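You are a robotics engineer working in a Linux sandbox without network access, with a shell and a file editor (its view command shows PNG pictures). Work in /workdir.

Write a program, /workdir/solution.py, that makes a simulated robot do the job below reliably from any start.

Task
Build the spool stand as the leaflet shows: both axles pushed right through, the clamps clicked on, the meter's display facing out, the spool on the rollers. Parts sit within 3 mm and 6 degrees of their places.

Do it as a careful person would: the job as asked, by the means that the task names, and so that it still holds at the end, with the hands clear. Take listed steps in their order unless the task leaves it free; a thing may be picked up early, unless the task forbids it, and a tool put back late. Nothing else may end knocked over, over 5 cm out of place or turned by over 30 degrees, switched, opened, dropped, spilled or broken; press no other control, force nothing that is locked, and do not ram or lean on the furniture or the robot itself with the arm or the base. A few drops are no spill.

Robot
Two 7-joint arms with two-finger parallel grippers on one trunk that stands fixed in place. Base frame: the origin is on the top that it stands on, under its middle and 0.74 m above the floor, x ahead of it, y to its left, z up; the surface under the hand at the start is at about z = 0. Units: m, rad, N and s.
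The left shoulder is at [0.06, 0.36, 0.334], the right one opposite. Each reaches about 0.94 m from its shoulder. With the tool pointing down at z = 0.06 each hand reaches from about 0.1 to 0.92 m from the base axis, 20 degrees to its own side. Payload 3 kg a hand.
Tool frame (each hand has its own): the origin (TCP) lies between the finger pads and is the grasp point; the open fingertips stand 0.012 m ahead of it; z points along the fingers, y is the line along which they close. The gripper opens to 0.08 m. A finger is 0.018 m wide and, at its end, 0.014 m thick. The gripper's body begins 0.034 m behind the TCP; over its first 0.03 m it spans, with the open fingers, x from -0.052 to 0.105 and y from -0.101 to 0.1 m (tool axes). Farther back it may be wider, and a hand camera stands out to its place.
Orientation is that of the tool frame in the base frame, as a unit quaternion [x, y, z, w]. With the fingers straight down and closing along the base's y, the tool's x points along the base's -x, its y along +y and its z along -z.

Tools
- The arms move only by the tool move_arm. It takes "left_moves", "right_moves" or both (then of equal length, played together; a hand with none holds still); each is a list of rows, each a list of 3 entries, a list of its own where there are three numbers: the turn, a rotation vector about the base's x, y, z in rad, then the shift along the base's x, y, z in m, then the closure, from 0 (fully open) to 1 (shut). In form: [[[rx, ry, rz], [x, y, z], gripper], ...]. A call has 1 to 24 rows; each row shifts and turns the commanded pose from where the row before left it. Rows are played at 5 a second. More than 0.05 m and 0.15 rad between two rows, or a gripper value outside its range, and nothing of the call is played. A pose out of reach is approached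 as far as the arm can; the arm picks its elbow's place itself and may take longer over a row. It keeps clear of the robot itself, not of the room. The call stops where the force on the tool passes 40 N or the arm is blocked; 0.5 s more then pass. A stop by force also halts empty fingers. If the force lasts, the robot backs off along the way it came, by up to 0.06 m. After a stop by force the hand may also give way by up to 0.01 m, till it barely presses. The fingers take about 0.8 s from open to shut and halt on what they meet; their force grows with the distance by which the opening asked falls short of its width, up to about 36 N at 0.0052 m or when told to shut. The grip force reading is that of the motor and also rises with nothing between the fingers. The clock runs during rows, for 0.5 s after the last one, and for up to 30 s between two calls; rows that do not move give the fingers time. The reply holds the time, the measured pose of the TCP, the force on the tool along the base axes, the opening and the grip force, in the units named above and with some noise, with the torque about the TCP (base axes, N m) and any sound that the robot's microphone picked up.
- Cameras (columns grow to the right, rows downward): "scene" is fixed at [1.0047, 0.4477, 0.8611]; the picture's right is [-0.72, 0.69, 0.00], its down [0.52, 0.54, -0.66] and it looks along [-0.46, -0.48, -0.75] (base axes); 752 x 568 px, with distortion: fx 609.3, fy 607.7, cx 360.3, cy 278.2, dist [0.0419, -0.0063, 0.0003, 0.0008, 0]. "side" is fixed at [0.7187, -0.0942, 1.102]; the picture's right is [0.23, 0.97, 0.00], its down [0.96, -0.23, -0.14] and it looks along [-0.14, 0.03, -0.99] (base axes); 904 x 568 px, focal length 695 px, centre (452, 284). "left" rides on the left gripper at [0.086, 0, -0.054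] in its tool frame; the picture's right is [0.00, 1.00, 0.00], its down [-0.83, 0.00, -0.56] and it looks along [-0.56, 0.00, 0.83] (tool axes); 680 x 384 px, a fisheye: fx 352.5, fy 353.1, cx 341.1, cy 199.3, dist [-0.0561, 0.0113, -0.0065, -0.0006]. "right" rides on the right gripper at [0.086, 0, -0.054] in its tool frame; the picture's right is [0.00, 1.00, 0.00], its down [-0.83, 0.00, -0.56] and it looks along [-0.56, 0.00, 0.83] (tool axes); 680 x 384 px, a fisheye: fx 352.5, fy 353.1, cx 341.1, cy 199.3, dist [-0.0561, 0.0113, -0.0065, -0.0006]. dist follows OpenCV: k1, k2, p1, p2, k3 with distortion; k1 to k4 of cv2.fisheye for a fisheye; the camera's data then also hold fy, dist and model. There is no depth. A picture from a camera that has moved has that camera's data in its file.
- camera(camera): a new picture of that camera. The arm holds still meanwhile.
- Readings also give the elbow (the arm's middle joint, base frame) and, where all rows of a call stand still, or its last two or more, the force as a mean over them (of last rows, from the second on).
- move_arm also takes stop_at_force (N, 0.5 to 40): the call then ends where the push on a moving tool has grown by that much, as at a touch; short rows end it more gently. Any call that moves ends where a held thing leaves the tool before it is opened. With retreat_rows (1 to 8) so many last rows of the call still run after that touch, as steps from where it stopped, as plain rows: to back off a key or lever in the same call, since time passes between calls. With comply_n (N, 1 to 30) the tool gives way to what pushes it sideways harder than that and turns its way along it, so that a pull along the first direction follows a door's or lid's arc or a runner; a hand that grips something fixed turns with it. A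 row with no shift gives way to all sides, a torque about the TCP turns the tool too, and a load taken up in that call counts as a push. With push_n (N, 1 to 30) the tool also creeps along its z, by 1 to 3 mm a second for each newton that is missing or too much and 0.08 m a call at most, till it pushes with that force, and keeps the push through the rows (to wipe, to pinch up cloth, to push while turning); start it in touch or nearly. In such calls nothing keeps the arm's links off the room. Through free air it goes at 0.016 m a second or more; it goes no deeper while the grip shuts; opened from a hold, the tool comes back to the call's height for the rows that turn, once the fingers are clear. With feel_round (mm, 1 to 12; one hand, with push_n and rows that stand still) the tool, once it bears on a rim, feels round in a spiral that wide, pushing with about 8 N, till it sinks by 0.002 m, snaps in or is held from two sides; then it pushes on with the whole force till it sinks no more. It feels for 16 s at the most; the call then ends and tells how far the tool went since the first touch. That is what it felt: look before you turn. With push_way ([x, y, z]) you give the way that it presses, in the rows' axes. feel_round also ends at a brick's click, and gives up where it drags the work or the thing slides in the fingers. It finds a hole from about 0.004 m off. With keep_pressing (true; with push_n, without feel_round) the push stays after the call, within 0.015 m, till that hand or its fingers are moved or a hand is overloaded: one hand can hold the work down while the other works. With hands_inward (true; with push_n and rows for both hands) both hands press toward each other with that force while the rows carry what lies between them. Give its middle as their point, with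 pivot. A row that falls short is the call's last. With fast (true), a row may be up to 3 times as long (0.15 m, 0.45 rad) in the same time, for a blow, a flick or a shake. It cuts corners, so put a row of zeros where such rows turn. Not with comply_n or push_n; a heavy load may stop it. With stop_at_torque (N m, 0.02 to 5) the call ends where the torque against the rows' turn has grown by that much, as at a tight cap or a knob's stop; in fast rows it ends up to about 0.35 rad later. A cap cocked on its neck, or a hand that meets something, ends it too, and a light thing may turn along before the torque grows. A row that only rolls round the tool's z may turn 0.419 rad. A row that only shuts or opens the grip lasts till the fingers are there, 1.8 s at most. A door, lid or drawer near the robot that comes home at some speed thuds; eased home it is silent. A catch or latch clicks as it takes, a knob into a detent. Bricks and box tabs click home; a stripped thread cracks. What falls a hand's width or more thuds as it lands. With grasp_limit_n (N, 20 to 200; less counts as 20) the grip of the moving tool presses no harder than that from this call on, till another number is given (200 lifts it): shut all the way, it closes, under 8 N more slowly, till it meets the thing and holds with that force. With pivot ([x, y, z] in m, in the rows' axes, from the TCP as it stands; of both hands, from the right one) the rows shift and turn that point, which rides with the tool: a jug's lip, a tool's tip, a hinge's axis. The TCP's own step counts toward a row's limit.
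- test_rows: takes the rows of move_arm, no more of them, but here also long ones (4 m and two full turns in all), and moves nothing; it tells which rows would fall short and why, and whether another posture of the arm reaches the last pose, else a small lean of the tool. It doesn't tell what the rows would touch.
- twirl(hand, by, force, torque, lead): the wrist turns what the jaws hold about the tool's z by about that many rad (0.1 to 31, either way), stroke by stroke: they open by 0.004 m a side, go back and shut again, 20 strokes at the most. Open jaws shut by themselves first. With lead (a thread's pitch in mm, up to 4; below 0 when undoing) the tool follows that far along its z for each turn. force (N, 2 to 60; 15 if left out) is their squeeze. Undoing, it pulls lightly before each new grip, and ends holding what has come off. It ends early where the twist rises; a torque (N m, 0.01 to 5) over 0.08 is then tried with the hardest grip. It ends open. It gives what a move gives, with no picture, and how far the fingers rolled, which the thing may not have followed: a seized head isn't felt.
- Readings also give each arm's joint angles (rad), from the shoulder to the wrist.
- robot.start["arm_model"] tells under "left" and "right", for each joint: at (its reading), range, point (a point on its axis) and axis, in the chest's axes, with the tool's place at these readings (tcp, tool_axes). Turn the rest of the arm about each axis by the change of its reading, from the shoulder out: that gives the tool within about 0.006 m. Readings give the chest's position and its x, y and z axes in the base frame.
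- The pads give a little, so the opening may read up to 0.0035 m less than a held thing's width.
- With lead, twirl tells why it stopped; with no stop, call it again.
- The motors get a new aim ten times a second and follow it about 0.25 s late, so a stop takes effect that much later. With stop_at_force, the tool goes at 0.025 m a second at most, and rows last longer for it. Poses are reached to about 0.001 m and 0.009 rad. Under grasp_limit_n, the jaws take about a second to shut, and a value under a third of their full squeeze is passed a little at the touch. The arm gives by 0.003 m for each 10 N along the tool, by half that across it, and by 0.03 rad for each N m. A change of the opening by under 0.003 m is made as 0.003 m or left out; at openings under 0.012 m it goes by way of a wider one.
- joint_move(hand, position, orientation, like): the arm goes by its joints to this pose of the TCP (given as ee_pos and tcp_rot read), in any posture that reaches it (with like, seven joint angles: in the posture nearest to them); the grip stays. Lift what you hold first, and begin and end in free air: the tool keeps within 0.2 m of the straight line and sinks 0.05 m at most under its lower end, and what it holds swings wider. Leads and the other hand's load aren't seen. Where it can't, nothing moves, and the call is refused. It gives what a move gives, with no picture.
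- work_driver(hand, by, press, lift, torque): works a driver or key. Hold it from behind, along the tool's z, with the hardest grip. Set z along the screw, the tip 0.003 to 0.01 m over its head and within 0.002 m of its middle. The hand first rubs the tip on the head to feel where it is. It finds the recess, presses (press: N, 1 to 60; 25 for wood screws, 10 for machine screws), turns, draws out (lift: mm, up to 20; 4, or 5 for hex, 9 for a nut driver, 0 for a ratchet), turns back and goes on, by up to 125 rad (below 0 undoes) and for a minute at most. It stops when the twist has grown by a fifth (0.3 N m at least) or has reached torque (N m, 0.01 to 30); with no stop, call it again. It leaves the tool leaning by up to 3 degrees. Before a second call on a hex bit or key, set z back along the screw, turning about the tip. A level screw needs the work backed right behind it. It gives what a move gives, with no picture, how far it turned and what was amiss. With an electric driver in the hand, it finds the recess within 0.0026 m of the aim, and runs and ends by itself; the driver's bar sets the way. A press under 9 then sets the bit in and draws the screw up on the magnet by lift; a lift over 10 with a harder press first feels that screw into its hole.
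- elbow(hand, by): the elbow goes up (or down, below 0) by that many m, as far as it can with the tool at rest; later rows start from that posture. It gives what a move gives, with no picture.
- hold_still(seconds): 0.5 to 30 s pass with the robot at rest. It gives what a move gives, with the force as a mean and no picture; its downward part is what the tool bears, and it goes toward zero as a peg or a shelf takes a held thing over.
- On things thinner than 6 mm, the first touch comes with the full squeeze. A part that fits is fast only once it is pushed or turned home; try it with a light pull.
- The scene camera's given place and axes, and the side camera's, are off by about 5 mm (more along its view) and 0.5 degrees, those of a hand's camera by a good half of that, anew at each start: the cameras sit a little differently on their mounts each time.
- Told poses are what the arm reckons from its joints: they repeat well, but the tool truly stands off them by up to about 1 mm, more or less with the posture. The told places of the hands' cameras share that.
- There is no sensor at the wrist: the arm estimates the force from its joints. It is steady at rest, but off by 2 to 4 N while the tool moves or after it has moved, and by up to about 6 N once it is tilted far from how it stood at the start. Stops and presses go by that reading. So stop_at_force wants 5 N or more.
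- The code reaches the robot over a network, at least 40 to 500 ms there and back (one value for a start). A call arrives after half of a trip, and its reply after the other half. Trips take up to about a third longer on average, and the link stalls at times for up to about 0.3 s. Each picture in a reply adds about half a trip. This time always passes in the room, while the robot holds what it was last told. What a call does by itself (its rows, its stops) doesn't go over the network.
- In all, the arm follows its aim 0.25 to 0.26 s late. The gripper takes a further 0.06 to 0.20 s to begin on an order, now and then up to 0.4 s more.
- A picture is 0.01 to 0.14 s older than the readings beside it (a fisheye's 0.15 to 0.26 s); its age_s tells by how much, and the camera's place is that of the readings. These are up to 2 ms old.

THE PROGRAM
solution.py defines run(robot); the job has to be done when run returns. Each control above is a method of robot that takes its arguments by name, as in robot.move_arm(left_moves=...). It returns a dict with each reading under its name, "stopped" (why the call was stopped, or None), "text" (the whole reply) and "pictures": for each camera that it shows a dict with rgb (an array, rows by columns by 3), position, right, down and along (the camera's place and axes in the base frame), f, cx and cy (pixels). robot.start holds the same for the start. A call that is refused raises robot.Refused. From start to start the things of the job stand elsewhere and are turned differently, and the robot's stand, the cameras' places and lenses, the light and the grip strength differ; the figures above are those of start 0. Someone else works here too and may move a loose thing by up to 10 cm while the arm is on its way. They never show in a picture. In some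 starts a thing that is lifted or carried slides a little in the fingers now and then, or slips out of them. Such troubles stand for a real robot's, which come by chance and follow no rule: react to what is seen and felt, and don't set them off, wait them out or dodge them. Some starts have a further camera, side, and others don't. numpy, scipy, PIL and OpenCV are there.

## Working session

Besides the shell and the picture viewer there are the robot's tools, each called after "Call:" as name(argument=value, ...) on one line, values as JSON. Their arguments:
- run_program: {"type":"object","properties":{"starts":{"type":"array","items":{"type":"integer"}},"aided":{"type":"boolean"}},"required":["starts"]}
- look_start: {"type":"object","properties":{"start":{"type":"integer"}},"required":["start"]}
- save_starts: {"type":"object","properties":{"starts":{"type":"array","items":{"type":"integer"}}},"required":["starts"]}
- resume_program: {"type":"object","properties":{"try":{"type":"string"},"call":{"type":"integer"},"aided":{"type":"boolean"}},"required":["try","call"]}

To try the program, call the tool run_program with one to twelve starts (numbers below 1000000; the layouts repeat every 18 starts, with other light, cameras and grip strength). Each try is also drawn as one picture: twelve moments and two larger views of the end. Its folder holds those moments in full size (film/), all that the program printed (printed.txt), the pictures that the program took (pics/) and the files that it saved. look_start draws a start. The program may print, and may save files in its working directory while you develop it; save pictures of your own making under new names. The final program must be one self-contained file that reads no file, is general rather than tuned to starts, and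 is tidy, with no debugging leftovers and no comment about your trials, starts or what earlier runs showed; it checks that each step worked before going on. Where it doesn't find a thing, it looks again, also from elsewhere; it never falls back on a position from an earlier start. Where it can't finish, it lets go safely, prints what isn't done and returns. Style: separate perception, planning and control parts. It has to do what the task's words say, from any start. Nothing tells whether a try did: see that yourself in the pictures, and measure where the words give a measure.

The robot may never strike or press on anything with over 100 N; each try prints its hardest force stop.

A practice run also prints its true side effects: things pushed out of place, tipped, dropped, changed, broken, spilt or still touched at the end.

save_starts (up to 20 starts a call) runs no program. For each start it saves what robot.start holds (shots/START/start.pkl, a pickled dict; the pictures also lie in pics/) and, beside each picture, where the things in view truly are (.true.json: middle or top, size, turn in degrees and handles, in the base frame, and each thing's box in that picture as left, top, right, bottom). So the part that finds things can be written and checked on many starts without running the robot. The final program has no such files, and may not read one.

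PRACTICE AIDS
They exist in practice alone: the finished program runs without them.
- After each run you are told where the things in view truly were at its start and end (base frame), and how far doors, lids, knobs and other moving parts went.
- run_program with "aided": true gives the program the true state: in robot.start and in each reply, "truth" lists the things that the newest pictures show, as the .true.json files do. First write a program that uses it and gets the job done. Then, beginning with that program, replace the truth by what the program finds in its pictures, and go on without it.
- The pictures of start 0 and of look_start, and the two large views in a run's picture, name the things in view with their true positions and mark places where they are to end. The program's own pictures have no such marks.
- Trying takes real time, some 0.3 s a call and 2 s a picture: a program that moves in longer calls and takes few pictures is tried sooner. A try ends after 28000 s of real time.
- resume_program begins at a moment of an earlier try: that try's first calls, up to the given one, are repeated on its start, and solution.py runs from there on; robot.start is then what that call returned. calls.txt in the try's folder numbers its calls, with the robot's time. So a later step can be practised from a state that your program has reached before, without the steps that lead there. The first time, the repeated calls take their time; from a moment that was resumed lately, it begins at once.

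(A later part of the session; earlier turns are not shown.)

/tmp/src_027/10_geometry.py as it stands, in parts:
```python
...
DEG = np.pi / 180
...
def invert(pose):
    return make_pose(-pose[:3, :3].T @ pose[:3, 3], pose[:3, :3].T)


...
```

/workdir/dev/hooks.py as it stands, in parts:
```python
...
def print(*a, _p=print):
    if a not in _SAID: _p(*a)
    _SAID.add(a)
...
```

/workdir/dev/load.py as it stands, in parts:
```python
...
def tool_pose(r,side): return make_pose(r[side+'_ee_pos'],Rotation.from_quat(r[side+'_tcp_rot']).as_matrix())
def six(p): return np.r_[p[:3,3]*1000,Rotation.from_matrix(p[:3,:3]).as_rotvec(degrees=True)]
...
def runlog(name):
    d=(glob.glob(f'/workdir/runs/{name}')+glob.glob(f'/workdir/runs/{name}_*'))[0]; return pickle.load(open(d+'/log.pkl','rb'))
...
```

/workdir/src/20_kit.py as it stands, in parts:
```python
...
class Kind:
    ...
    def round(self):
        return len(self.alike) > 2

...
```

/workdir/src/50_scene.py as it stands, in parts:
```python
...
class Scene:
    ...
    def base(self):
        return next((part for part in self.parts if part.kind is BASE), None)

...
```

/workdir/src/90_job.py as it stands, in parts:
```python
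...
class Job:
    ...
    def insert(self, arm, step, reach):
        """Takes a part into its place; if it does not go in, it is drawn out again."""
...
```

```bash
cd /workdir; cat src/50_scene.py; cat dev/hooks.py; cat dev/build.sh
```

```text
# ---------------------------------------------------------------------------------------------
# Perception: what is where
# ---------------------------------------------------------------------------------------------

# How far a held part may have slid (mm) and swung (degrees), and how much better it must then fit the picture.
SLIDES = [(1, 0.3, 0.0), (1.5, 1.5, 0.04), (6, 0.5, 0.08), (4, 4, 0.11), (9, 18, 0.2)]


DBG = 0
NOTE = lambda *a: None
def find_mount(shots):
    """How a hand's camera sits off its told place, from pictures of its open jaws and the tool's poses."""
    pictures = [Picture(data) for data, _ in shots]
    for picture, (_, tool) in zip(pictures, shots):
        picture.pose = invert(tool) @ picture.pose
    pads, _ = fit_edges(Body(PADS, np.eye(4)), pictures, [Body(BETWEEN_PADS, np.eye(4))], (2.5, 2.5, 2.5, .1, .1, .1))
    return invert(pictures[0].pose) @ invert(pads) @ pictures[0].pose


@dataclass(eq=False)
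class Part(Body):
    kind: Kind
    step: Step = None
    held: bool = False
    display_seen: bool = False
    missed: tuple = ()
    rests: tuple = ()


def levelled(kind, pose, within, rests=None):
    """The pose set level if it is close to a way of lying on level ground, else None."""
    ups = [pose[:3, :3] @ alike @ unit(rest) for alike in kind.alike for rest in rests or kind.rests]
    tilt = swing(highest((up[2], up) for up in ups), Z)
    return moved(pose, rotation=tilt, about=carry(pose, kind.shape.middle)) if np.linalg.norm(tilt) < within else None


def nearest_alike(kind, pose, wanted):
    """Of the poses in which a part looks and fits as in a given one, the one turned least from `wanted`."""
    return highest((np.trace(wanted[:3, :3].T @ pose[:3, :3] @ alike), pose @ make_pose(rotation=alike))
                   for alike in kind.alike)


def askew(kind, pose, wanted):
    """The rotation vector by which a part is turned from a pose; a round part's turn about its axis doesn't count."""
    pose = nearest_alike(kind, pose, wanted)
    return swing(wanted[:3, 1], pose[:3, 1]) if kind.round else turn_between(wanted, pose)


def squared(kind, pose, board):
    """A pose in which a round part's free turn about its axis is set by the board's axes."""
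    axis = pose[:3, 1]
    across = unit(np.cross(axis, board[:3, 1] if abs(axis[2]) > 0.7 else Z))
    return make_pose(pose[:3, 3], np.column_stack([across, axis, np.cross(across, axis)])) if kind.round else pose


def display_contrast(pose, picture, others):
    """How much brighter a picture shows the meter's display than the strip under it; 0 if it shows neither."""
    patches = [carry(pose, np.roll(flat_grid(np.linspace(-17, 17, 12), np.linspace(*span, 4), 7.5), 1, -1).reshape(-1, 3) * MM)
               for span in ((16, 28), (3, 9))]
    patches = [patch[picture.shows(patch, others)] for patch in patches]
    if pose[:3, 0] @ unit(picture.eye - pose[:3, 3]) < 0.3 or min(map(len, patches)) < 16:
        return 0.0
    display, strip = (np.percentile(sample(picture.rgb, picture.project(patch[None]))[..., 1], 60) for patch in patches)
    return float(np.log((display + 5) / (strip + 5)))


def orient_meter(meter, picture, others):
    """Turns the meter's pose the way round in which a picture shows its display, if it does."""
    middle = METER.shape.middle * (0, 1, 1)
    poses = [meter.pose @ make_pose(middle - flip @ middle, flip) for flip in both_ends(turns(X, 2))]
    contrasts = [display_contrast(pose, picture, others) for pose in poses]
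    NOTE("display", meter, meter.pose, max(contrasts), contrasts)
    if max(contrasts) > 0.3:
        meter.pose, meter.display_seen = poses[np.argmax(contrasts)], True
    elif meter.pose[2, 0] > 0.8:
        meter.pose = poses[1]


class Scene:
    """The bench and the parts on it, as the pictures have shown them."""

    def __init__(self, pictures):
        self.board = find_board(pictures)
        self.leaflet = []
        self.parts = []
        self.lost = []
        self.refuted = []

    @property
    def cradles(self):
        return [Body(shape, self.board @ make_pose(place[:3, 3] * (1, 1, 0))) for _, shape, place in CRADLES]

    @property
    def base(self):
        return next((part for part in self.parts if part.kind is BASE), None)

    @property
    def seated(self):
        return [part for part in self.parts if part.step]

    def loose(self, kind):
        return [part for part in self.parts if part.kind is kind and not part.step]

    def missing(self, kind):
        """How many parts of a kind have not been found."""
        return (kind is BASE) + sum(step.kind is kind for step in STEPS) - sum(part.kind is kind for part in self.parts)

    def bodies(self, *without):
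        fixtures = [Body(LABEL, self.board), Body(WALL, self.board), Body(TRUNK, np.eye(4)), *self.cradles]
        return [body for body in (*fixtures, *self.leaflet, *self.parts) if body not in without]

    def obstacles(self, *without):
        """What a hand has to keep clear of."""
        held = [part for part in self.parts if part.held]
        return [Body(BOARD, self.board), *self.bodies(*without, *held)]

    def ground(self, point):
        return BOARD_TOP * covers(BOARD, self.board, point)

    def views(self, pictures, part=None):
        """The pictures' evidence about a known part, or about things that are not known yet."""
        for picture in pictures:
            if picture.classes is None:
                picture.classes = classify(picture, self.board)
        return [Evidence(picture, self.bodies(part), part is None) for picture in pictures]

    def quality(self, body, found, views):
        """How sure it is that a body is there, from its colours and the share of its edges found; sure over 0."""
        middle = body.middle
        in_reach = covers(BENCH, self.board, middle) and TRUNK.distance(middle[None])[0] > 0.04 and middle[0] > 0.05
        colours = standing_out(body, views) if in_reach else -1
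        refuted = sum(body.shape is other.shape and distance(body.pose, other.pose) < 8 * MM for other in self.refuted)
        return min(colours - 0.15, found - 0.4) + (colours + found - 1) / 4 - 0.15 * refuted

    def unsupported(self, body):
        """By how much a body hangs in the air or sticks in other things."""
        return abs(clearance([body], self.obstacles(), 0.03))

    def matches(self, kind, place, views, tumbled):
        """Bodies of a kind near a place that fit the pictures, each with its quality."""
        poses = tumbled_poses(kind, place) if tumbled else resting_poses(kind, place, self.ground(place), kind.rests)
        for pose in match_colours(kind, poses, views, tumbled):
            if standing_out(Body(kind.shape, pose), views) > -0.1:
                spread = (3, 3, 3, *(4 + 3 * tumbled,) * 3)
                pose, found = self.fit(kind, pose, [view.picture for view in views], self.bodies(), spread)
                body = Body(kind.shape, pose)
                doubt = tumbled and 0.05 + 30 * max(0.0, self.unsupported(body) - 3 * MM)
                DBG and print(kind.name, tumbled, place, six(pose), "found %.2f col %.2f q %.2f doubt %.2f" % (found, standing_out(body, views), self.quality(body, found, views), doubt))
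                yield self.quality(body, found, views) - doubt, body

    def candidates(self, kind, pictures, count, around=None):
        """Up to `count` poses of things of a kind that are not known yet: lying level, or round a place in any way."""
        views, scored, chosen = self.views(pictures), [], {}
        places = [(place, False) for place in likely_places(kind, views, self.board, 2 * count + 4, around)]
        if around is not None:
            places = places[:3] + [(place, True) for place in likely_places(kind, views, self.board, 2, around, True)]
        for place, tumbled in places:
            sure = [body for body, quality in chosen.items() if quality > 0.35 + 0.2 * tumbled]
            near = [view for view in views if view.picture.shows(place[None], view.known)[0] or tumbled]
            near = sorted(near, key=lambda view: np.linalg.norm(view.picture.eye - place))[:3]
            if len(sure) >= count or not near or any(body.gap_to_points(place[None], 1) < 8 * MM for body in sure):
                continue
            scored += self.matches(kind, place, near, tumbled)
            chosen = {}
            for quality, body in sorted(scored, key=lambda pair: -pair[0]):
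                if quality > 0 and len(chosen) < count and not any(body.overlaps(other) for other in chosen):
                    chosen[body] = quality
        DBG is None and print(kind.name[:3], np.array(list(chosen.values())), end=" ")
        for body, quality in chosen.items():
            NOTE("found", Part(kind.shape, body.pose, kind), body.pose, quality, around)
        return [body.pose for body in chosen]

    @staticmethod
    def fit(kind, pose, pictures, others, spread):
        pose, found = fit_edges(Body(kind.shape, pose), pictures, others, spread)
        level = levelled(kind, pose, 6 * DEG)
        if level is not None:
            level, found_level = fit_edges(Body(kind.shape, level), pictures, others, (1, 1, 1, 0.1, 0.1, 1))
            if found_level > found - 0.08:
                return level, found_level
        return pose, found

    def search(self, kind, pictures, around=None):
        """Adds the parts of a kind that are still missing, as far as the pictures show them."""
        poses = self.candidates(kind, pictures, self.missing(kind), around) if self.missing(kind) and pictures else []
        self.parts += [Part(kind.shape, pose, kind) for pose in poses]
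        return bool(poses)

    def search_stand(self, pictures):
        """Looks for the base, with all that sits in it, anywhere in the pictures."""
        stand, solids = [self.base, *self.seated], {}
        for part in stand:
            shift = np.array(part.step.place if part.step else 0) * MM
            for colour, group in part.shape.by_colour.items():
                solids.setdefault(colour, []).extend((axis, centre + shift, half) for axis, centre, half in group)
        self.parts = [part for part in self.parts if part not in stand]
        poses = self.candidates(Kind("stand", Shape(3.0, **solids), [Z], [np.eye(3)]), pictures, 1)
        self.parts += stand
        for pose in poses:
            self.move_stand(pose)
        return bool(poses)

    def search_leaflet(self, pictures):
        self.leaflet = []
        for pose in self.candidates(FIGURE, pictures, 1):
            frame = make_pose(carry(pose, FIGURE.shape.middle))
            pose, _ = fit_edges(Body(SHEET, pose), pictures, self.bodies(), (4, 4, 1, 0.3, 0.3, 4), frame)
            self.leaflet = [Body(LEAFLET, pose)]

    def search_all(self, pictures):
        """Looks for everything that is missing, the most telling things first."""
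        self.board, _ = fit_edges(Body(BOARD, self.board), pictures, self.parts, (5, 5, 0.1, 0.01, 0.01, 0.6))
        if not self.leaflet:
            self.search_leaflet(pictures)
        for kind in KINDS:
            self.search(kind, pictures)

    def forget(self, part):
        self.parts.remove(part)
        self.lost.append(part)

    def cradle_place(self, kind, pose, within):
        """The place in a cradle that a part is within so many mm and twice as many degrees of, or None."""
        for place in (self.board @ place for held, _, place in CRADLES if held is kind):
            if distance(place, pose) < within * MM and np.linalg.norm(askew(kind, pose, place)) < 2 * within * DEG:
                return place
        return None

    def bedded(self, kind, pose, eye):
        """The pose set exactly into a cradle or on the ground, as seen from an eye, if it is close to that."""
        place = self.cradle_place(kind, pose, 9)
        if place is not None:
            poses = [(moved(pose, rotation=-askew(kind, pose, place)), (place - pose)[2, 3])]
        else:
            poses = [(level, max(self.ground(corner) - corner[2] for corner in Body(kind.shape, level).corners))
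                     for rest in kind.rests if (level := levelled(kind, pose, 7 * DEG, [rest])) is not None]
        ray = carry(pose, kind.shape.middle) - eye
        poses = [(-rise, moved(level, rise * ray / ray[2])) for level, rise in poses if -9 * MM < rise < 12 * MM]
        return highest(poses) if poses else None

    def confirm(self, part, pictures, spread):
        """Fits a loose part anew, from the last picture if it lies level; if it doesn't show there, it is forgotten."""
        others = self.bodies(part)
        pose, found = fit_edges(part, pictures, others, (spread,) * 6)
        sunk = min(corner[2] - self.ground(corner) for corner in Body(part.shape, pose).corners) < -3 * MM
        fits = [(found - 0.15 - 0.15 * sunk, (pose, found))]
        for start, share in ((pose, 0.5), (part.pose, 1)):
            if (start := self.bedded(part.kind, start, pictures[-1].eye)) is not None:
                freedom = np.array([1, 1, 0, 0, 0, 1]) * spread * share + (0, 0, 0.2, 0.05, 0.05, 0)
                fit = fit_edges(Body(part.shape, start), pictures[-1:], others, freedom)
                fits.append((fit[1], fit))
        pose, found = highest(fits)
        colours = agreement(Body(part.shape, pose), self.views(pictures[-1:], part))
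        NOTE("confirm", part, pose, found, (colours, pose is not fits[0][1][0]))
        if found < 0.45 or colours < 0.15:
            self.forget(part)
            self.refuted.append(part)
            raise Trouble(f"the {part.kind.name} is not where it was")
        part.pose, place = pose, self.cradle_place(part.kind, pose, 4)
        if place is not None:
            self.board = moved(self.board, (pose - place)[:3, 3] * (1, 1, 0))

    def seat(self, step):
        """The pose in which a step's part is to end."""
        place = np.array(step.place) * MM
        seat = self.base.pose @ make_pose(place)
        cheeks = [nearest_alike(CHEEK, part.pose, seat) @ make_pose(place - np.array(part.step.place) * MM)
                  for part in self.seated if part.kind is CHEEK and part.step.place[1] * place[1] >= 0]
        if cheeks and any(step.follows):
            shift = np.mean([carry(invert(seat), cheek[:3, 3]) for cheek in cheeks], axis=0) * step.follows
            seat = moved(seat @ make_pose(shift), rotation=turn_between(seat, cheeks[0]) * Z * (len(cheeks) == 1))
        return seat

    def misfit(self, part, step):
        """How far a part is from its seat: in mm along the way that it goes in and across that, and in degrees."""
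        seat = self.base.pose @ make_pose(np.array(step.place) * MM)
        offset = carry(invert(seat), part.pose[:3, 3]) / MM
        turned = np.linalg.norm(askew(part.kind, part.pose, seat)) / DEG
        return -offset @ step.way, np.linalg.norm(np.cross(offset, step.way)), turned

    def way_out(self, part):
        """The shift that frees a loose part: upward, but an axle whose tip is in the stand is drawn out."""
        for seat in (self.seat(step) for step in STEPS if step.kind is part.kind is AXLE):
            x, y, z = carry(invert(seat) @ part.pose, AXLE.shape.low * Y) / MM
            if np.hypot(x, z) < 7 and -60 < y < 44:
                return seat[:3, 1] * (50 - y) * MM
        return 0.02 * Z

    def move_stand(self, pose):
        before, self.base.pose = self.base.pose, levelled(BASE, pose, np.pi)
        for part in self.seated:
            part.pose = self.base.pose @ invert(before) @ part.pose

    def follow_stand(self, pictures):
        """Fits the base anew, and the cheeks within their play; tells whether the pictures show it there."""
        base = self.base
        pose, found = fit_edges(base, pictures, self.bodies(base), (3, 3, 1.5, 0.2, 0.2, 2))
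        NOTE("stand", base, pose, found, 0)
        if found < 0.5:
            return False
        self.move_stand(pose)
        for cheek in (part for part in self.seated if part.kind is CHEEK):
            seat = self.seat(cheek.step)
            pose, found = fit_edges(Body(cheek.shape, seat), pictures, self.bodies(cheek), (.7, .7, .1, .1, .1, .5))
            NOTE("cheek", cheek, pose, found, invert(seat) @ pose)
            cheek.pose = pose if found > 0.4 else cheek.pose
        return True

    def put(self, part, step):
        part.step, part.pose = step, nearest_alike(part.kind, self.seat(step), part.pose)

    def in_place(self, part, step, leeway=0.0):
        """Whether a part is in a step's place, give or take so many mm more than a picture can tell."""
        along, across, turned = self.misfit(part, step)
        NOTE("misfit", part, part.pose, 0, (along, across, turned))
        return abs(along) < 2.8 + leeway + step.beyond * (along < 0) and across < 2.8 + leeway / 2 and turned < 5

    def fit_load(self, part, picture, tool):
        """Fits a held part anew; that it has slid or swung between the pads is believed only on clear evidence."""
        views = self.views([picture], part)
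        for _ in range(2):
            fits, before = [], part.corners
            for slide, swung, doubt in SLIDES:
                pose, found = fit_edges(part, [picture], self.bodies(part), (slide, 0.4, slide, 0.3, swung, 0.5), tool)
                colours = agreement(Body(part.shape, pose), views)
                NOTE("load", part, pose, found, colours)
                fits.append((max(found, 0 if doubt else 0.4) + colours / 2 - doubt, pose))
            NOTE("held", part, highest(fits), int(np.argmax([f[0] for f in fits])), part.pose)
            part.pose = highest(fits)
            if np.linalg.norm(part.corners - before, axis=1).max() < 4 * MM:
                break

    def fit_seated(self, part, step, picture):
        """Whether a picture shows a part in its place."""
        part.pose = nearest_alike(part.kind, self.seat(step), part.pose)
        part.pose, found = fit_edges(part, [picture], self.bodies(part), (1.5, 1.5, 2, 1.5, 1.5, 1.5))
        colours = agreement(part, self.views([picture], part))
        NOTE("seated", part, part.pose, found, colours)
        return found > 0.35 and colours > 0 and self.in_place(part, step)


# ---- development hooks (not part of the final program)
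import pickle as _pk, traceback as _tb, time as _tm
_LOG = []; _NOTES = []
def _pack(r):
    r = dict(r)
    r["pictures"] = {k: dict(v, rgb=cv2.imencode(".png", np.asarray(v["rgb"]), [cv2.IMWRITE_PNG_COMPRESSION, 1])[1]) for k, v in (r.get("pictures") or {}).items()}
    return r
class _Rec:
    def __init__(s, robot):
        s._r = robot; s.start = robot.start; s.Refused = robot.Refused; _LOG.append(("start", {}, _pack(robot.start)))
    def __getattr__(s, n):
        def f(**k):
            r = getattr(s._r, n)(**k); _LOG.append((n, k, _pack(r))); return r
        return f
def NOTE(what, part, pose, a, b):
    _NOTES.append((len(_LOG) - 1, what, part and part.kind.name, None if pose is None else pose.copy(), a, b))
_run = run
def run(robot):
    t = _tm.process_time()
    try: _run(_Rec(robot))
    except Exception: print(_tb.format_exc()[-900:])
    finally:
        _pk.dump((_LOG, _NOTES), open("log.pkl", "wb"))
        print("calls", len(_LOG) - 1, "pics", sum(c[0] == "camera" for c in _LOG), "cpu %.0f" % (_tm.process_time() - t))
_work_on = Job.advance
def _state(job):
    s = job.scene
    return dict(board=s.board, leaflet=[b.pose for b in s.leaflet], parked=[a.parked for a in job.arms],
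                parts=[(p.kind.name, p.pose.copy(), p.step and STEPS.index(p.step), p.held, p.display_seen) for p in s.parts],
                arms=[({k: v for k, v in a.reply.items() if k.startswith(a.side)}, a.aim, a.opening, a.mount, a.load and s.parts.index(a.load),
                       a.load and (a.grasp.pose, next(i for i, g in enumerate(a.load.kind.grips) if g is a.grasp.grip))) for a in job.arms])
_BEGAN = {}; _SAID = set()
def print(*a, _p=print):
    if a not in _SAID: _p(*a)
    _SAID.add(a)
def _w(job, step):
    if len(_LOG) - _BEGAN.setdefault(step, len(_LOG)) > 260: raise Exception("dev: too many calls in step %d" % STEPS.index(step))
    try: _work_on(job, step)
    finally: _NOTES.append((len(_LOG) - 1, "state", None, None, STEPS.index(step), _state(job)))
Job.advance = _w
#!/bin/bash
# build.sh [final]  : concatenates src/*.py (+ dev hooks unless 'final') into solution.py
cd /workdir; cat src/*.py > solution.py
[ "$1" = final ] || cat dev/hooks.py ${1:+dev/$1} >> solution.py
python -m py_compile solution.py && wc -l solution.py
```

```bash
cd /workdir; cat dev/pushes.py; cat dev/load.py | head -80; cat dev/calls.py
```

```text
import sys; sys.path.insert(0,'/workdir/dev')
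from load import *
import os
D={}
for run in sys.argv[1:]:
    log,notes=runlog(os.path.basename(run))
    for n in notes:
        if n[1]=='push': D.setdefault(n[2],[]).append(round(float(n[4]),1))
for k,v in D.items(): print(k,len(v),'ok',np.percentile([x for x in v if x<1.4],[0,50,90,100]),'hit',sorted(x for x in v if x>=1.4))
"""exec all src files into a namespace: from load import *"""
import glob, pickle, sys, time, json
sys.path.insert(0,'/workdir/dev')
for _f in sorted(glob.glob('/workdir/src/*.py')): exec(compile(open(_f).read(),_f,'exec'),globals())
from PIL import Image, ImageDraw
np.set_printoptions(precision=2,suppress=True,linewidth=200)
def start(n): return pickle.load(open(f'/workdir/shots/{n}/start.pkl','rb'))
STARTS=[*range(20),21,24,34,1000,5003,77777]
def sheet(ims,cols,path='/tmp/s.png',labels=None):
    h=max(i.shape[0] for i in ims); w=max(i.shape[1] for i in ims); rows=(len(ims)+cols-1)//cols
    o=Image.new('RGB',(w*cols,h*rows)); d=ImageDraw.Draw(o)
    for k,i in enumerate(ims):
        o.paste(Image.fromarray(np.ascontiguousarray(i.astype(np.uint8))),((k%cols)*w,(k//cols)*h))
        d.text(((k%cols)*w+3,(k//cols)*h+3),str(labels[k]) if labels else str(k),fill=(255,0,255))
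    o.save(path)
def overlay(pic,bodies,others=(),centre=None,w=680,h=384,z=1.0,gam=0.75):
    u0=pic.size/2 if centre is None else (pic.project(np.array(centre)) if len(centre)==3 else np.array(centre))
    M=np.array([[z,0,w/2-u0[0]*z],[0,z,h/2-u0[1]*z]])
    im=cv2.warpAffine(pic.rgb,M,(w,h),flags=cv2.INTER_CUBIC); im=(255*(np.clip(im,0,255)/255)**gam).astype(np.uint8)
    for b in bodies:
        px,_,_=visible_edges(pic,b,[o for o in (*others,*bodies) if o is not b],np.eye(4),5000)
        for q in (px-u0)*z+[w/2,h/2]:
            if z>1.5: cv2.circle(im,(int(round(q[0])),int(round(q[1]))),1,(255,0,0),-1)
            elif 0<=q[0]<w-1 and 0<=q[1]<h-1: im[int(round(q[1])),int(round(q[0]))]=(255,0,0)
    return im
def tool_pose(r,side): return make_pose(r[side+'_ee_pos'],Rotation.from_quat(r[side+'_tcp_rot']).as_matrix())
def six(p): return np.r_[p[:3,3]*1000,Rotation.from_matrix(p[:3,:3]).as_rotvec(degrees=True)]
KIND={'cheek':CHEEK,'bearing':BEARING,'roller':ROLLER,'axle':AXLE,'cartridge':CARTRIDGE,'meter':METER,'guide':GUIDE,'spool':SPOOL,'clamp':CLAMP,'base':BASE}
def truth_things(n):
    T={}
    for f in glob.glob(f'/workdir/shots/{n}/pics/*.true.json'):
        for t in json.load(open(f))['things']: T[(t['name'],tuple(t['centre']))]=t
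    return list(T.values())
def unpack(r):
    r=dict(r); r['pictures']={k:dict(v,rgb=cv2.imdecode(v['rgb'],-1)) for k,v in r['pictures'].items()}; return r
@lru_cache(maxsize=2)
def runlog(name):
    d=(glob.glob(f'/workdir/runs/{name}')+glob.glob(f'/workdir/runs/{name}_*'))[0]; return pickle.load(open(d+'/log.pkl','rb'))
class Replay:
    """plays a recorded run back, call by call"""
    class Refused(Exception): pass
    def __init__(s,name): s.log,s.notes=runlog(name); s.start=unpack(s.log[0][2]); s.i=0
    def __getattr__(s,n):
        def f(**k):
            s.i+=1
            if s.i>=len(s.log): raise EOFError('end of log')
            if s.log[s.i][0]!=n: raise EOFError(f'call {s.i}: {n} vs {s.log[s.i][0]}')
            return unpack(s.log[s.i][2])
        return f
def log_truth(log,upto=None):
    T={}
    for c in log[:upto]:
        t=c[2].get('truth') or []
        if isinstance(t,dict): t=[x for v in t.values() for x in (v['things'] if isinstance(v,dict) else v)]
        for x in t: T[(x['name'],tuple(np.round(x.get('centre',x.get('top')),3)))]=x
    return list(T.values())
NAMES={'side cheek':'cheek','red bearing':'bearing','flanged roller':'roller','knobbed axle':'axle','desiccant cartridge':'cartridge','humidity meter':'meter','filament guide':'guide','sample spool':'spool','bearing clamp':'clamp'}
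def kind_of(t):
    for k in ('cheek','bearing','roller','axle','cartridge','meter','guide','spool','clamp'):
        if NAMES.get(t['name'])==k: return k
    return 'base' if 'base' in t['name'] else None
def compare(scene,T,verbose=False):
    out=[]; used=set()
    for t in T:
        k=kind_of(t)
        if not k: continue
        c=np.array(t.get('centre',t.get('top')))
        ps=[p for p in scene.parts if p.kind.name==k]
        if not ps: out.append(f'MISSING {k}'); continue
        p=min(ps,key=lambda p:np.linalg.norm(p.middle-c)); e=(p.middle-c)*1000
        if np.linalg.norm(e)>12: out.append(f'MISSING {k}@{c}'); continue
        used.add(p)
        if verbose or np.linalg.norm(e)>3: out.append(f'{k} {np.round(e,1)}')
    for p in scene.parts:
        if p not in used and p.kind is not BASE: out.append(f'EXTRA {p.kind.name}@{np.round(p.middle,3)}')
    return out
def survey_pics(name):
    R=Replay(name); job=Job(R)
    shots={a:[(R.start['pictures'][a.side],a.pose)] for a in job.arms}; last={}
    for m,k,r in R.log[1:]:
"""calls.py RUN lo:hi : prints the calls"""
import sys; sys.path.insert(0,'/workdir/dev')
from load import *
log,notes=runlog(sys.argv[1]); lo,hi=map(int,sys.argv[2].split(':'))
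for i in range(lo,min(hi+1,len(log))):
    m,k,r=log[i]
    if m!='move_arm': print(i,m,k); continue
    s='left' if 'left_moves' in k else 'right'; rows=k[s+'_moves']
    print(i,s[0],len(rows),'d',np.round(sum(np.array(x[1]) for x in rows)*1000,1),'r',np.round(sum(np.array(x[0]) for x in rows)/DEG,1),'g%.0f'%(80*(1-rows[-1][2])),k.get('stop_at_force',''),'->',np.round(np.array(r[s+'_ee_pos'])*1000,1),'F',r[s+'_force'],'w%.1f'%(r[s+'_grip_width']*1000),(r['stopped'] or '')[:40], 'HEARD '+r['text'].split('heard:')[1][:30] if 'heard:' in r['text'] else '')
```

```bash
cd /workdir; cat > dev/hits.py <<'E'
"""hits.py kind RUN.. : pushes with force / torque change, and the offset from the goal in base axes"""
import sys; sys.path.insert(0,'/workdir/dev')
from load import *
import os
for run in sys.argv[2:]:
    log,notes=runlog(os.path.basename(run)); base=None
    for n in notes:
        if n[1]=='stand': base=n[3]
        if n[1]=='push' and n[2]==sys.argv[1]:
            i=n[0]; m,k,r=log[i]; s='left' if 'left_moves' in k else 'right'
            j=i-1
            while log[j][0]!='move_arm' or log[j][1].get('stop_at_force'): j-=1
            r0=log[j][2]; R=base[:3,:3].T
            dF=R@(np.array(r[s+'_force'])-r0[s+'_force']); dT=R@(np.array(r[s+'_torque'])-r0[s+'_torque'])
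            p=invert(base)@n[3]
            tool=tool_pose(r,s)
            print(os.path.basename(run)[-7:],i,s[0],'short %5.1f'%n[4],'part',np.round(p[:3,3]*1000,1),'ax',np.round(p[:3,1]*np.sign(p[1,1])/DEG,1)[[0,2]],'dF',np.round(dF,1),'dT',np.round(dT,2),'tool z',np.round(R@tool[:3,2],2))
E
OMP_NUM_THREADS=1 python dev/hits.py roller runs/029_* runs/026_*
```

```text
start40 238 r short   0.2 part [-40.1  -0.6  45.7] ax [ 0.1 -0.1] dF [ 1.1 -0.2  0.9] dT [-0.05 -0.06  0.15] tool z [ 0.25 -0.27 -0.93]
start40 271 r short  -0.1 part [40.1 -0.1 45.2] ax [ 0.  -0.4] dF [ 0.5 -0.2  1.1] dT [ 0.18 -0.12 -0.02] tool z [-0.26 -0.01 -0.97]
start41 194 r short   3.7 part [-40.3   0.3  49.1] ax [ 0.3 -0.4] dF [-1.7  0.2  0.4] dT [ 0.11 -0.13  0.12] tool z [ 0.24 -0.26 -0.93]
start41 201 r short   0.2 part [-39.5   0.8  45.7] ax [0.2 0. ] dF [ 0.2 -0.2  1.6] dT [0.09 0.23 0.02] tool z [ 0.25 -0.25 -0.93]
start41 220 r short   0.6 part [40.3  0.2 46. ] ax [ 0.2 -0.5] dF [ 0.3 -0.9  0.3] dT [-0.04  0.    0.04] tool z [-0.26 -0.01 -0.97]
start42 200 r short   0.1 part [-40.2   0.5  45.6] ax [ 0.2 -0.3] dF [1.1 2.  1.4] dT [-0.35  0.17 -0.08] tool z [ 0.25 -0.26 -0.93]
start42 230 r short  15.6 part [40.6 -0.9 61. ] ax [-0.   0.2] dF [-0.7  0.9  2.2] dT [-0.24 -0.11  0.15] tool z [-0.25  0.25 -0.94]
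start42 234 r short  16.4 part [41.1 -1.4 61.8] ax [-0.   0.1] dF [-2.3 -0.4  3.3] dT [ 0.13 -0.33  0.1 ] tool z [-0.25  0.25 -0.94]
start42 238 r short  15.7 part [39.4 -1.5 61.1] ax [-0.   0.2] dF [ 1.4 -0.9  0.2] dT [-0.01 -0.09 -0.04] tool z [-0.25  0.25 -0.94]
start42 241 r short  15.7 part [40.  -1.7 61.1] ax [-0.   0.2] dF [-0.8  1.2  3.1] dT [-0.17  0.11  0.17] tool z [-0.25  0.25 -0.94]
start42 244 r short   1.0 part [39.9  0.1 46.4] ax [-0.1  0.1] dF [1.2 3.5 1.6] dT [-0.35  0.25  0.07] tool z [-0.25  0.25 -0.94]
start44 192 r short  -0.2 part [-39.6   0.4  45.2] ax [ 0.2 -0.4] dF [-1.2 -0.  -0.6] dT [-0.13  0.03  0.01] tool z [ 0.25 -0.26 -0.93]
start44 211 r short  16.2 part [41.1 -1.7 61.7] ax [-0.1  0.2] dF [-0.8  2.2  1.3] dT [-0.28 -0.1   0.11] tool z [-0.25  0.26 -0.93]
start44 214 r short  16.5 part [41.3 -0.4 62. ] ax [-0.1  0.2] dF [ 0.7 -1.2  2.9] dT [0.11 0.11 0.13] tool z [-0.25  0.26 -0.93]
start44 218 r short  16.1 part [39.6 -0.9 61.6] ax [-0.   0.2] dF [0.5 0.5 0.4] dT [-0.04  0.12  0.2 ] tool z [-0.25  0.26 -0.93]
start44 222 r short  16.1 part [41.1 -1.7 61.6] ax [-0.1  0.1] dF [ 1.1 -1.2  2. ] dT [0.18 0.09 0.16] tool z [-0.25  0.26 -0.93]
start44 225 r short  15.2 part [40.6  0.  60.7] ax [-0.  -0.1] dF [ 0.4  0.1 -0.4] dT [0.08 0.24 0.14] tool z [-0.25  0.26 -0.93]
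start44 232 r short  15.1 part [40.4 -0.4 60.7] ax [0.3 0.4] dF [ 0.2  0.8 -0.2] dT [-0.03 -0.02 -0.01] tool z [-0.24  0.27 -0.93]
start44 235 r short  16.4 part [41.4 -2.1 62. ] ax [-0.3  0.4] dF [-0.5 -0.7  1.5] dT [-0.02  0.03 -0.02] tool z [-0.25  0.27 -0.93]
start44 239 r short   1.1 part [39.2 -0.1 46.7] ax [-0.1  0.1] dF [0.3 2.2 2.4] dT [-0.24  0.09  0.26] tool z [-0.25  0.26 -0.93]
start45 188 r short   7.9 part [-39.5   0.5  53.4] ax [ 0.2 -0.2] dF [ 0.7  2.3 -1.8] dT [-0.2  -0.17 -0.09] tool z [ 0.25 -0.26 -0.93]
start45 193 r short  15.3 part [-38.8   0.3  60.8] ax [ 0.3 -0. ] dF [ 0.3 -1.1 -1.2] dT [-0.02 -0.01  0.06] tool z [ 0.24 -0.26 -0.94]
start45 200 r short  -0.8 part [-40.8   0.6  44.7] ax [-0.2 -0. ] dF [ 0.4 -1.   1.3] dT [ 0.34 -0.12  0.07] tool z [ 0.25 -0.25 -0.94]
start45 222 r short  -0.6 part [39.7  0.4 44.8] ax [-0.1 -0. ] dF [-1.3 -0.2  1.2] dT [-0.07 -0.   -0.33] tool z [-0.26  0.01 -0.97]
start46 216 r short  16.8 part [-40.   -0.   62.2] ax [-0.3 -0. ] dF [-0.9 -0.1  0.6] dT [ 0.   -0.14 -0.11] tool z [ 0.25 -0.25 -0.93]
start46 221 r short  -0.7 part [-39.4  -0.7  44.7] ax [ 0.1 -0.1] dF [ 0.6 -0.1  2.3] dT [ 0.15  0.36 -0.03] tool z [ 0.25 -0.26 -0.93]
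start46 249 r short  -0.2 part [40.   0.3 45.1] ax [-0.  -0.1] dF [0.4 0.1 1.9] dT [ 0.01 -0.14  0.02] tool z [-0.26  0.01 -0.97]
start20 201 r short   0.0 part [-39.7   0.6  45.4] ax [ 0.3 -0.2] dF [0.5 0.1 1.1] dT [ 0.05 -0.2   0.15] tool z [ 0.25 -0.25 -0.94]
start20 221 r short  15.6 part [40.7 -1.  61.2] ax [0.2 0.2] dF [ 1.2 -0.9  0.8] dT [0.05 0.23 0.1 ] tool z [-0.24  0.27 -0.93]
start20 223 r short  15.7 part [41.2 -0.6 61.3] ax [0.3 0.1] dF [-0.8  0.2  1.4] dT [-0.04  0.08 -0.03] tool z [-0.24  0.26 -0.93]
start20 226 r short  16.1 part [40.1 -1.3 61.7] ax [-0.2  0. ] dF [1.7 0.1 1.7] dT [-0.21  0.11  0.1 ] tool z [-0.24  0.26 -0.93]
start20 231 r short  16.0 part [40.5 -2.9 61.6] ax [-0.1  0.3] dF [ 0.1 -0.7  3.3] dT [-0.01 -0.04  0.05] tool z [-0.24  0.26 -0.93]
start20 235 r short   0.3 part [39.7 -0.1 45.9] ax [-0.1  0.1] dF [-0.2 -0.9  1.7] dT [-0.01  0.06  0.14] tool z [-0.24  0.26 -0.93]
start23 212 r short   8.4 part [-39.8  -0.   53.9] ax [-0.2 -0.2] dF [-1.7  0.1 -0.3] dT [ 0.03 -0.07  0.18] tool z [ 0.24 -0.26 -0.93]
start23 217 r short   3.6 part [-38.5  -0.   49.1] ax [ 0.2 -0.3] dF [ 1.1 -1.5  2.8] dT [ 0.27  0.26 -0.01] tool z [ 0.25 -0.26 -0.93]
start23 221 r short   0.6 part [-40.9   0.2  46.1] ax [ 0.2 -0.2] dF [-0.   0.6 -0.3] dT [ 0.12 -0.22  0.32] tool z [ 0.25 -0.26 -0.93]
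start23 244 r short   0.5 part [40.4  0.1 45.9] ax [ 0.  -0.1] dF [1.5 0.3 1.5] dT [-0.05  0.21  0.15] tool z [-0.25 -0.25 -0.93]
start24 210 r short   0.3 part [-39.9   0.6  45.6] ax [-0.  -0.3] dF [ 0.2 -0.2 -0.2] dT [0.22 0.15 0.18] tool z [ 0.25 -0.28 -0.93]
start24 262 r short  16.3 part [40.   0.2 61.7] ax [ 0.1 -0.3] dF [-0.1  0.1 -1.2] dT [ 0.4   0.18 -0.05] tool z [-0.25  0.28 -0.93]
start24 265 r short   8.9 part [40.8  0.6 54.3] ax [ 0.  -0.1] dF [-0.7 -0.3  0.9] dT [ 0.06 -0.04 -0.11] tool z [-0.24  0.28 -0.93]
start24 269 r short   9.4 part [38.6  0.8 54.8] ax [-0.2 -0.1] dF [-0.7  0.4  2.8] dT [-0.   0.1 -0.1] tool z [-0.25  0.28 -0.93]
start24 272 r short  15.8 part [40.2 -0.1 61.2] ax [-0.3 -0.2] dF [ 0.8 -0.7  1.7] dT [0.25 0.04 0.11] tool z [-0.25  0.28 -0.93]
start24 275 r short   9.1 part [40.4  1.8 54.5] ax [0.3 0.1] dF [ 0.3 -0.7  1.2] dT [ 0.07  0.03 -0.2 ] tool z [-0.25  0.29 -0.93]
start24 281 r short  15.8 part [40.4  0.6 61.3] ax [ 0.  -0.4] dF [ 0.5 -0.7 -0.1] dT [-0.    0.04  0.11] tool z [-0.24  0.31 -0.92]
start24 286 r short  16.2 part [41.1  0.4 61.7] ax [0.  0.1] dF [0.3 0.4 0.4] dT [0.07 0.03 0.11] tool z [-0.25  0.32 -0.92]
start24 290 r short   9.2 part [38.7  2.3 54.7] ax [0.  0.1] dF [-1.2 -0.3  3.8] dT [-0.28 -0.    0.04] tool z [-0.25  0.32 -0.92]
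start24 294 r short   9.0 part [41.5  1.9 54.5] ax [ 0.  -0.4] dF [-1.1 -1.3  1.3] dT [-0.07 -0.27 -0.11] tool z [-0.24  0.31 -0.92]
start24 299 r short  16.9 part [39.4 -0.6 62.4] ax [ 0.1 -0.1] dF [ 1.3 -0.1  2.2] dT [-0.06  0.1   0.1 ] tool z [-0.25  0.31 -0.92]
start24 323 r short  -0.2 part [40.2  0.5 45.2] ax [ 0.2 -0.1] dF [ 2.3 -0.8  0.6] dT [ 0.13  0.24 -0.14] tool z [-0.24 -0.25 -0.94]
start27 203 r short  -0.5 part [-40.    0.1  44.7] ax [ 0.2 -0.2] dF [-3.1 -0.7  0.7] dT [ 0.08 -0.34  0.17] tool z [ 0.25 -0.26 -0.93]
start27 227 r short  -0.1 part [39.8  0.4 45.4] ax [ 0. -0.] dF [ 1.5 -0.8  1. ] dT [0.01 0.06 0.21] tool z [ 0. -0. -1.]
start29 191 r short   0.3 part [-40.5   0.5  45.7] ax [-0.  -0.2] dF [-0.3  1.2 -1. ] dT [-0.05  0.07 -0.21] tool z [ 0.25 -0.26 -0.93]
start29 216 r short   9.4 part [39.9  0.8 54.9] ax [-0.1 -0.3] dF [-0.4  0.2  1.1] dT [0.12 0.12 0.26] tool z [-0.24 -0.26 -0.93]
start29 223 r short   0.9 part [40.8  0.7 46.4] ax [-0.1 -0.2] dF [-0.9  0.4 -0.1] dT [-0.17 -0.12  0.28] tool z [-0.25 -0.26 -0.93]
start34 184 r short  15.4 part [-39.5   0.   60.9] ax [-0.1  0.1] dF [2.1 0.8 1.9] dT [-0.12  0.29  0.14] tool z [ 0.25  0.26 -0.93]
start34 188 r short   2.8 part [-38.2  -0.6  48.3] ax [-0.2  0.2] dF [ 0.3 -0.6  2.1] dT [-0.12  0.12 -0.07] tool z [ 0.25  0.27 -0.93]
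start34 192 r short  15.0 part [-40.5   0.4  60.5] ax [-0.2  0.2] dF [ 1.4 -1.4 -0.1] dT [0.06 0.08 0.1 ] tool z [ 0.25  0.27 -0.93]
start34 196 r short  -0.6 part [-39.9  -1.   44.9] ax [-0.2  0.1] dF [-0.6 -1.2 -1. ] dT [ 0.27 -0.2   0.03] tool z [ 0.25  0.26 -0.93]
start34 215 r short   1.0 part [39.9 -0.  46.3] ax [ 0.2 -0.4] dF [-0.5 -1.8  0.4] dT [ 0.19 -0.09 -0.24] tool z [-0.26  0.   -0.97]
```

```bash
cd /workdir; cat > /tmp/ch.py <<'E'
import sys; sys.path.insert(0,'/workdir/dev')
from load import *
for run,lo,hi in (('029_start42',150,250),('029_start44',160,245),('026_start24',200,325)):
    log,notes=runlog(run); print(run); base=None; line=''
    for n in notes:
        if not lo<=n[0]<=hi: continue
        if n[1]=='stand':
            print(line); base=n[3]; line='%d base %s f%.2f'%(n[0],np.round(six(base)[[0,1,2,5]],1),n[4])
        if n[1]=='cheek': line+=' | ch %s f%.2f'%(np.round(six(n[5])[[0,1,5]],1),n[4])
        if n[1]=='push': line+='\n   push %s %.1f %s'%(n[2],n[4],np.round((invert(base)@n[3])[:3,3]*1000,1))
    print(line)
log,notes=runlog('029_start42'); print(log[230][2]['text'])
E
OMP_NUM_THREADS=1 python /tmp/ch.py
```

```text
029_start42

152 base [500.3 -10.2   7.8  -0.4] f0.74 | ch [ 0.2  0.1 -0.4] f0.75 | ch [0.2 0.1 0. ] f0.92
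168 base [500.  -10.    7.6  -0.4] f0.77 | ch [ 0.1 -0.  -0. ] f0.70 | ch [ 0.4  0.2 -0.1] f0.88
   push bearing 1.4 [ 41.6 -36.1  48.9]
176 base [500.1  -9.6   7.7  -0.4] f0.78 | ch [-0.2 -0.  -0. ] f0.78 | ch [ 0.5  0.3 -0.1] f0.89
179 base [499.8  -9.9   7.7  -0.4] f0.79 | ch [-0.1 -0.   0.1] f0.75 | ch [ 0.4  0.2 -0. ] f0.91
195 base [500.3 -10.6   8.1  -0.3] f0.78 | ch [-0.3  0.1 -0. ] f0.86 | ch [0.5 0.1 0.1] f0.87
   push roller 0.1 [-40.2   0.5  45.6]
201 base [500.2 -10.3   8.   -0.3] f0.76 | ch [-0.2  0.2 -0.1] f0.83 | ch [0.8 0.5 0.2] f0.93
204 base [500.3 -10.5   8.1  -0.3] f0.83 | ch [-0.5 -0.  -0.1] f0.74 | ch [0.3 0.1 0.2] f0.97
217 base [499.9  -9.5   8.7  -0.3] f0.79 | ch [-0.1 -1.1 -0.3] f0.77 | ch [ 1.1 -1.8  0.2] f0.87
220 base [500.1  -9.3   8.1  -0.3] f0.70 | ch [-0.3 -0.4  0.1] f0.81 | ch [ 0.3 -0.4  0.1] f0.85
223 base [499.8  -9.4   8.7  -0.3] f0.73 | ch [-0.1 -1.  -0.1] f0.78 | ch [ 1.1 -1.8  0.2] f0.86
   push roller 15.6 [40.6 -0.9 61. ]
   push roller 16.4 [41.1 -1.4 61.8]
   push roller 15.7 [39.4 -1.5 61.1]
   push roller 15.7 [40.  -1.7 61.1]
   push roller 1.0 [39.9  0.1 46.4]
245 base [499.6  -9.2   8.9  -0.2] f0.71 | ch [ 0.3 -1.  -0.4] f0.74 | ch [ 1.3 -1.3  0.2] f0.72
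248 base [499.9  -9.5   8.8  -0.3] f0.81 | ch [ 0.1 -1.1 -0.4] f0.81 | ch [ 0.8 -2.  -0.3] f0.90
029_start44

168 base [499.5 -10.4   8.3   0. ] f0.81 | ch [-0.2  0.   0. ] f0.79 | ch [ 0.   0.4 -0.2] f0.93
   push bearing -0.0 [ 40.2 -35.7  47.6]
172 base [499.5 -10.3   7.9   0. ] f0.74 | ch [-0.2  0.2 -0.1] f0.74 | ch [ 0.1  0.5 -0.3] f0.91
175 base [499.7 -10.    7.8   0. ] f0.79 | ch [-0.2  0.1  0.1] f0.88 | ch [ 0.   0.3 -0.1] f0.93
190 base [500.2 -11.2   8.3  -0. ] f0.82 | ch [-0.4  0.3 -0. ] f0.89 | ch [-0.   0.1  0.1] f0.95
   push roller -0.2 [-39.6   0.4  45.2]
193 base [500.1 -10.8   8.3  -0. ] f0.78 | ch [-0.2  0.3  0. ] f0.86 | ch [0.2 0.3 0.1] f0.94
196 base [500.2 -10.7   8.3  -0. ] f0.82 | ch [-0.3  0.3 -0. ] f0.80 | ch [ 0.1  0.3 -0. ] f0.97
209 base [499.9 -10.4   9.1   0.1] f0.74 | ch [-0.1 -0.9 -0.4] f0.71 | ch [ 1.  -1.7  0.2] f0.84
   push roller 16.2 [41.1 -1.7 61.7]
   push roller 16.5 [41.3 -0.4 62. ]
   push roller 16.1 [39.6 -0.9 61.6]
   push roller 16.1 [41.1 -1.7 61.6]
   push roller 15.2 [40.6  0.  60.7]
229 base [499.8 -10.5   9.    0.1] f0.78 | ch [ 0.5 -1.1 -0.5] f0.71 | ch [ 1.  -1.8  0.1] f0.85
   push roller 15.1 [40.4 -0.4 60.7]
   push roller 16.4 [41.4 -2.1 62. ]
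   push roller 1.1 [39.2 -0.1 46.7]
240 base [499.9 -10.1   9.1   0.1] f0.68 | ch [ 0.6 -1.  -0.7] f0.66 | ch [ 1.1 -1.3  0.3] f0.89
243 base [500.1 -10.2   9.    0.1] f0.79 | ch [ 0.6 -1.  -0.5] f0.84 | ch [ 0.4 -1.8 -0.3] f0.85
026_start24

206 base [499.4 -10.2   7.4  -0.5] f0.82 | ch [0.5 0.2 0.2] f0.85 | ch [-0.1  0.2  0.1] f0.84
   push roller 0.3 [-39.9   0.6  45.6]
211 base [499.6 -10.2   7.5  -0.4] f0.80 | ch [0.7 0.4 0.2] f0.94 | ch [-0.2  0.2  0. ] f0.83
214 base [499.6 -10.2   7.1  -0.4] f0.83 | ch [ 0.5  0.3 -0. ] f0.96 | ch [-0.2  0.   0.1] f0.77
260 base [499.  -10.2   7.8  -0.8] f0.63 | ch [ 0.1  0.5 -0.1] f0.95 | ch [-0.2  0.3  0.4] f0.85
   push roller 16.3 [40.   0.2 61.7]
   push roller 8.9 [40.8  0.6 54.3]
   push roller 9.4 [38.6  0.8 54.8]
   push roller 15.8 [40.2 -0.1 61.2]
   push roller 9.1 [40.4  1.8 54.5]
279 base [498.8 -10.4   8.   -0.6] f0.65 | ch [ 0.2  0.5 -0.1] f0.98 | ch [0.1 0.3 0.2] f0.83
   push roller 15.8 [40.4  0.6 61.3]
   push roller 16.2 [41.1  0.4 61.7]
   push roller 9.2 [38.7  2.3 54.7]
   push roller 9.0 [41.5  1.9 54.5]
   push roller 16.9 [39.4 -0.6 62.4]
316 base [498.8  -9.8   7.8  -0.5] f0.87 | ch [ 0.1  0.3 -0.1] f1.00 | ch [ 0.2  0.1 -0.1] f0.87
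   push roller -0.2 [40.2  0.5 45.2]
324 base [499.1 -10.    8.1  -0.6] f0.70 | ch [0.2 0.4 0. ] f1.00 | ch [ 0.2  0.  -0.1] f0.85
time: 468.4
left_ee_pos: [0.4777, 0.4189, 0.3306]
left_tcp_rot: [0.001, 1.0, 0.002, -0.001]
left_force: [0.5, -0.1, 0.2]
left_torque: [0.05, 0.18, -0.07]
left_grip_width: 0.0464
left_grip_force: 0.0
left_joint angles: [0.044, -0.382, -0.173, 2.471, -0.079, 1.051, -0.079]
left_elbow: [0.0177, 0.3759, 0.6578]
right_ee_pos: [0.5412, -0.0122, 0.072]
right_tcp_rot: [-0.684, 0.707, 0.179, -0.003]
right_force: [0.3, 0.3, 1.1]
right_torque: [-0.23, 0.02, 0.01]
right_grip_width: 0.0229
right_grip_force: 34.9
right_joint angles: [0.707, 0.59, -0.155, 1.944, 0.63, 0.801, -1.452]
right_elbow: [0.253, -0.2119, 0.551]
right joints allow a turn about the tool's z of: [3.665, -3.142]
chest position: [-0.0, 0.0, 0.3341]
chest axes: [[1.0, 0.0, 0.0], [0.0, 1.0, 0.0], [0.0, 0.0, 1.0]]
stopped in row 11 (right hand): the force on the tool changed by as much as was asked; the commanded pose now lies on the row's line, as far along as the tool got
```

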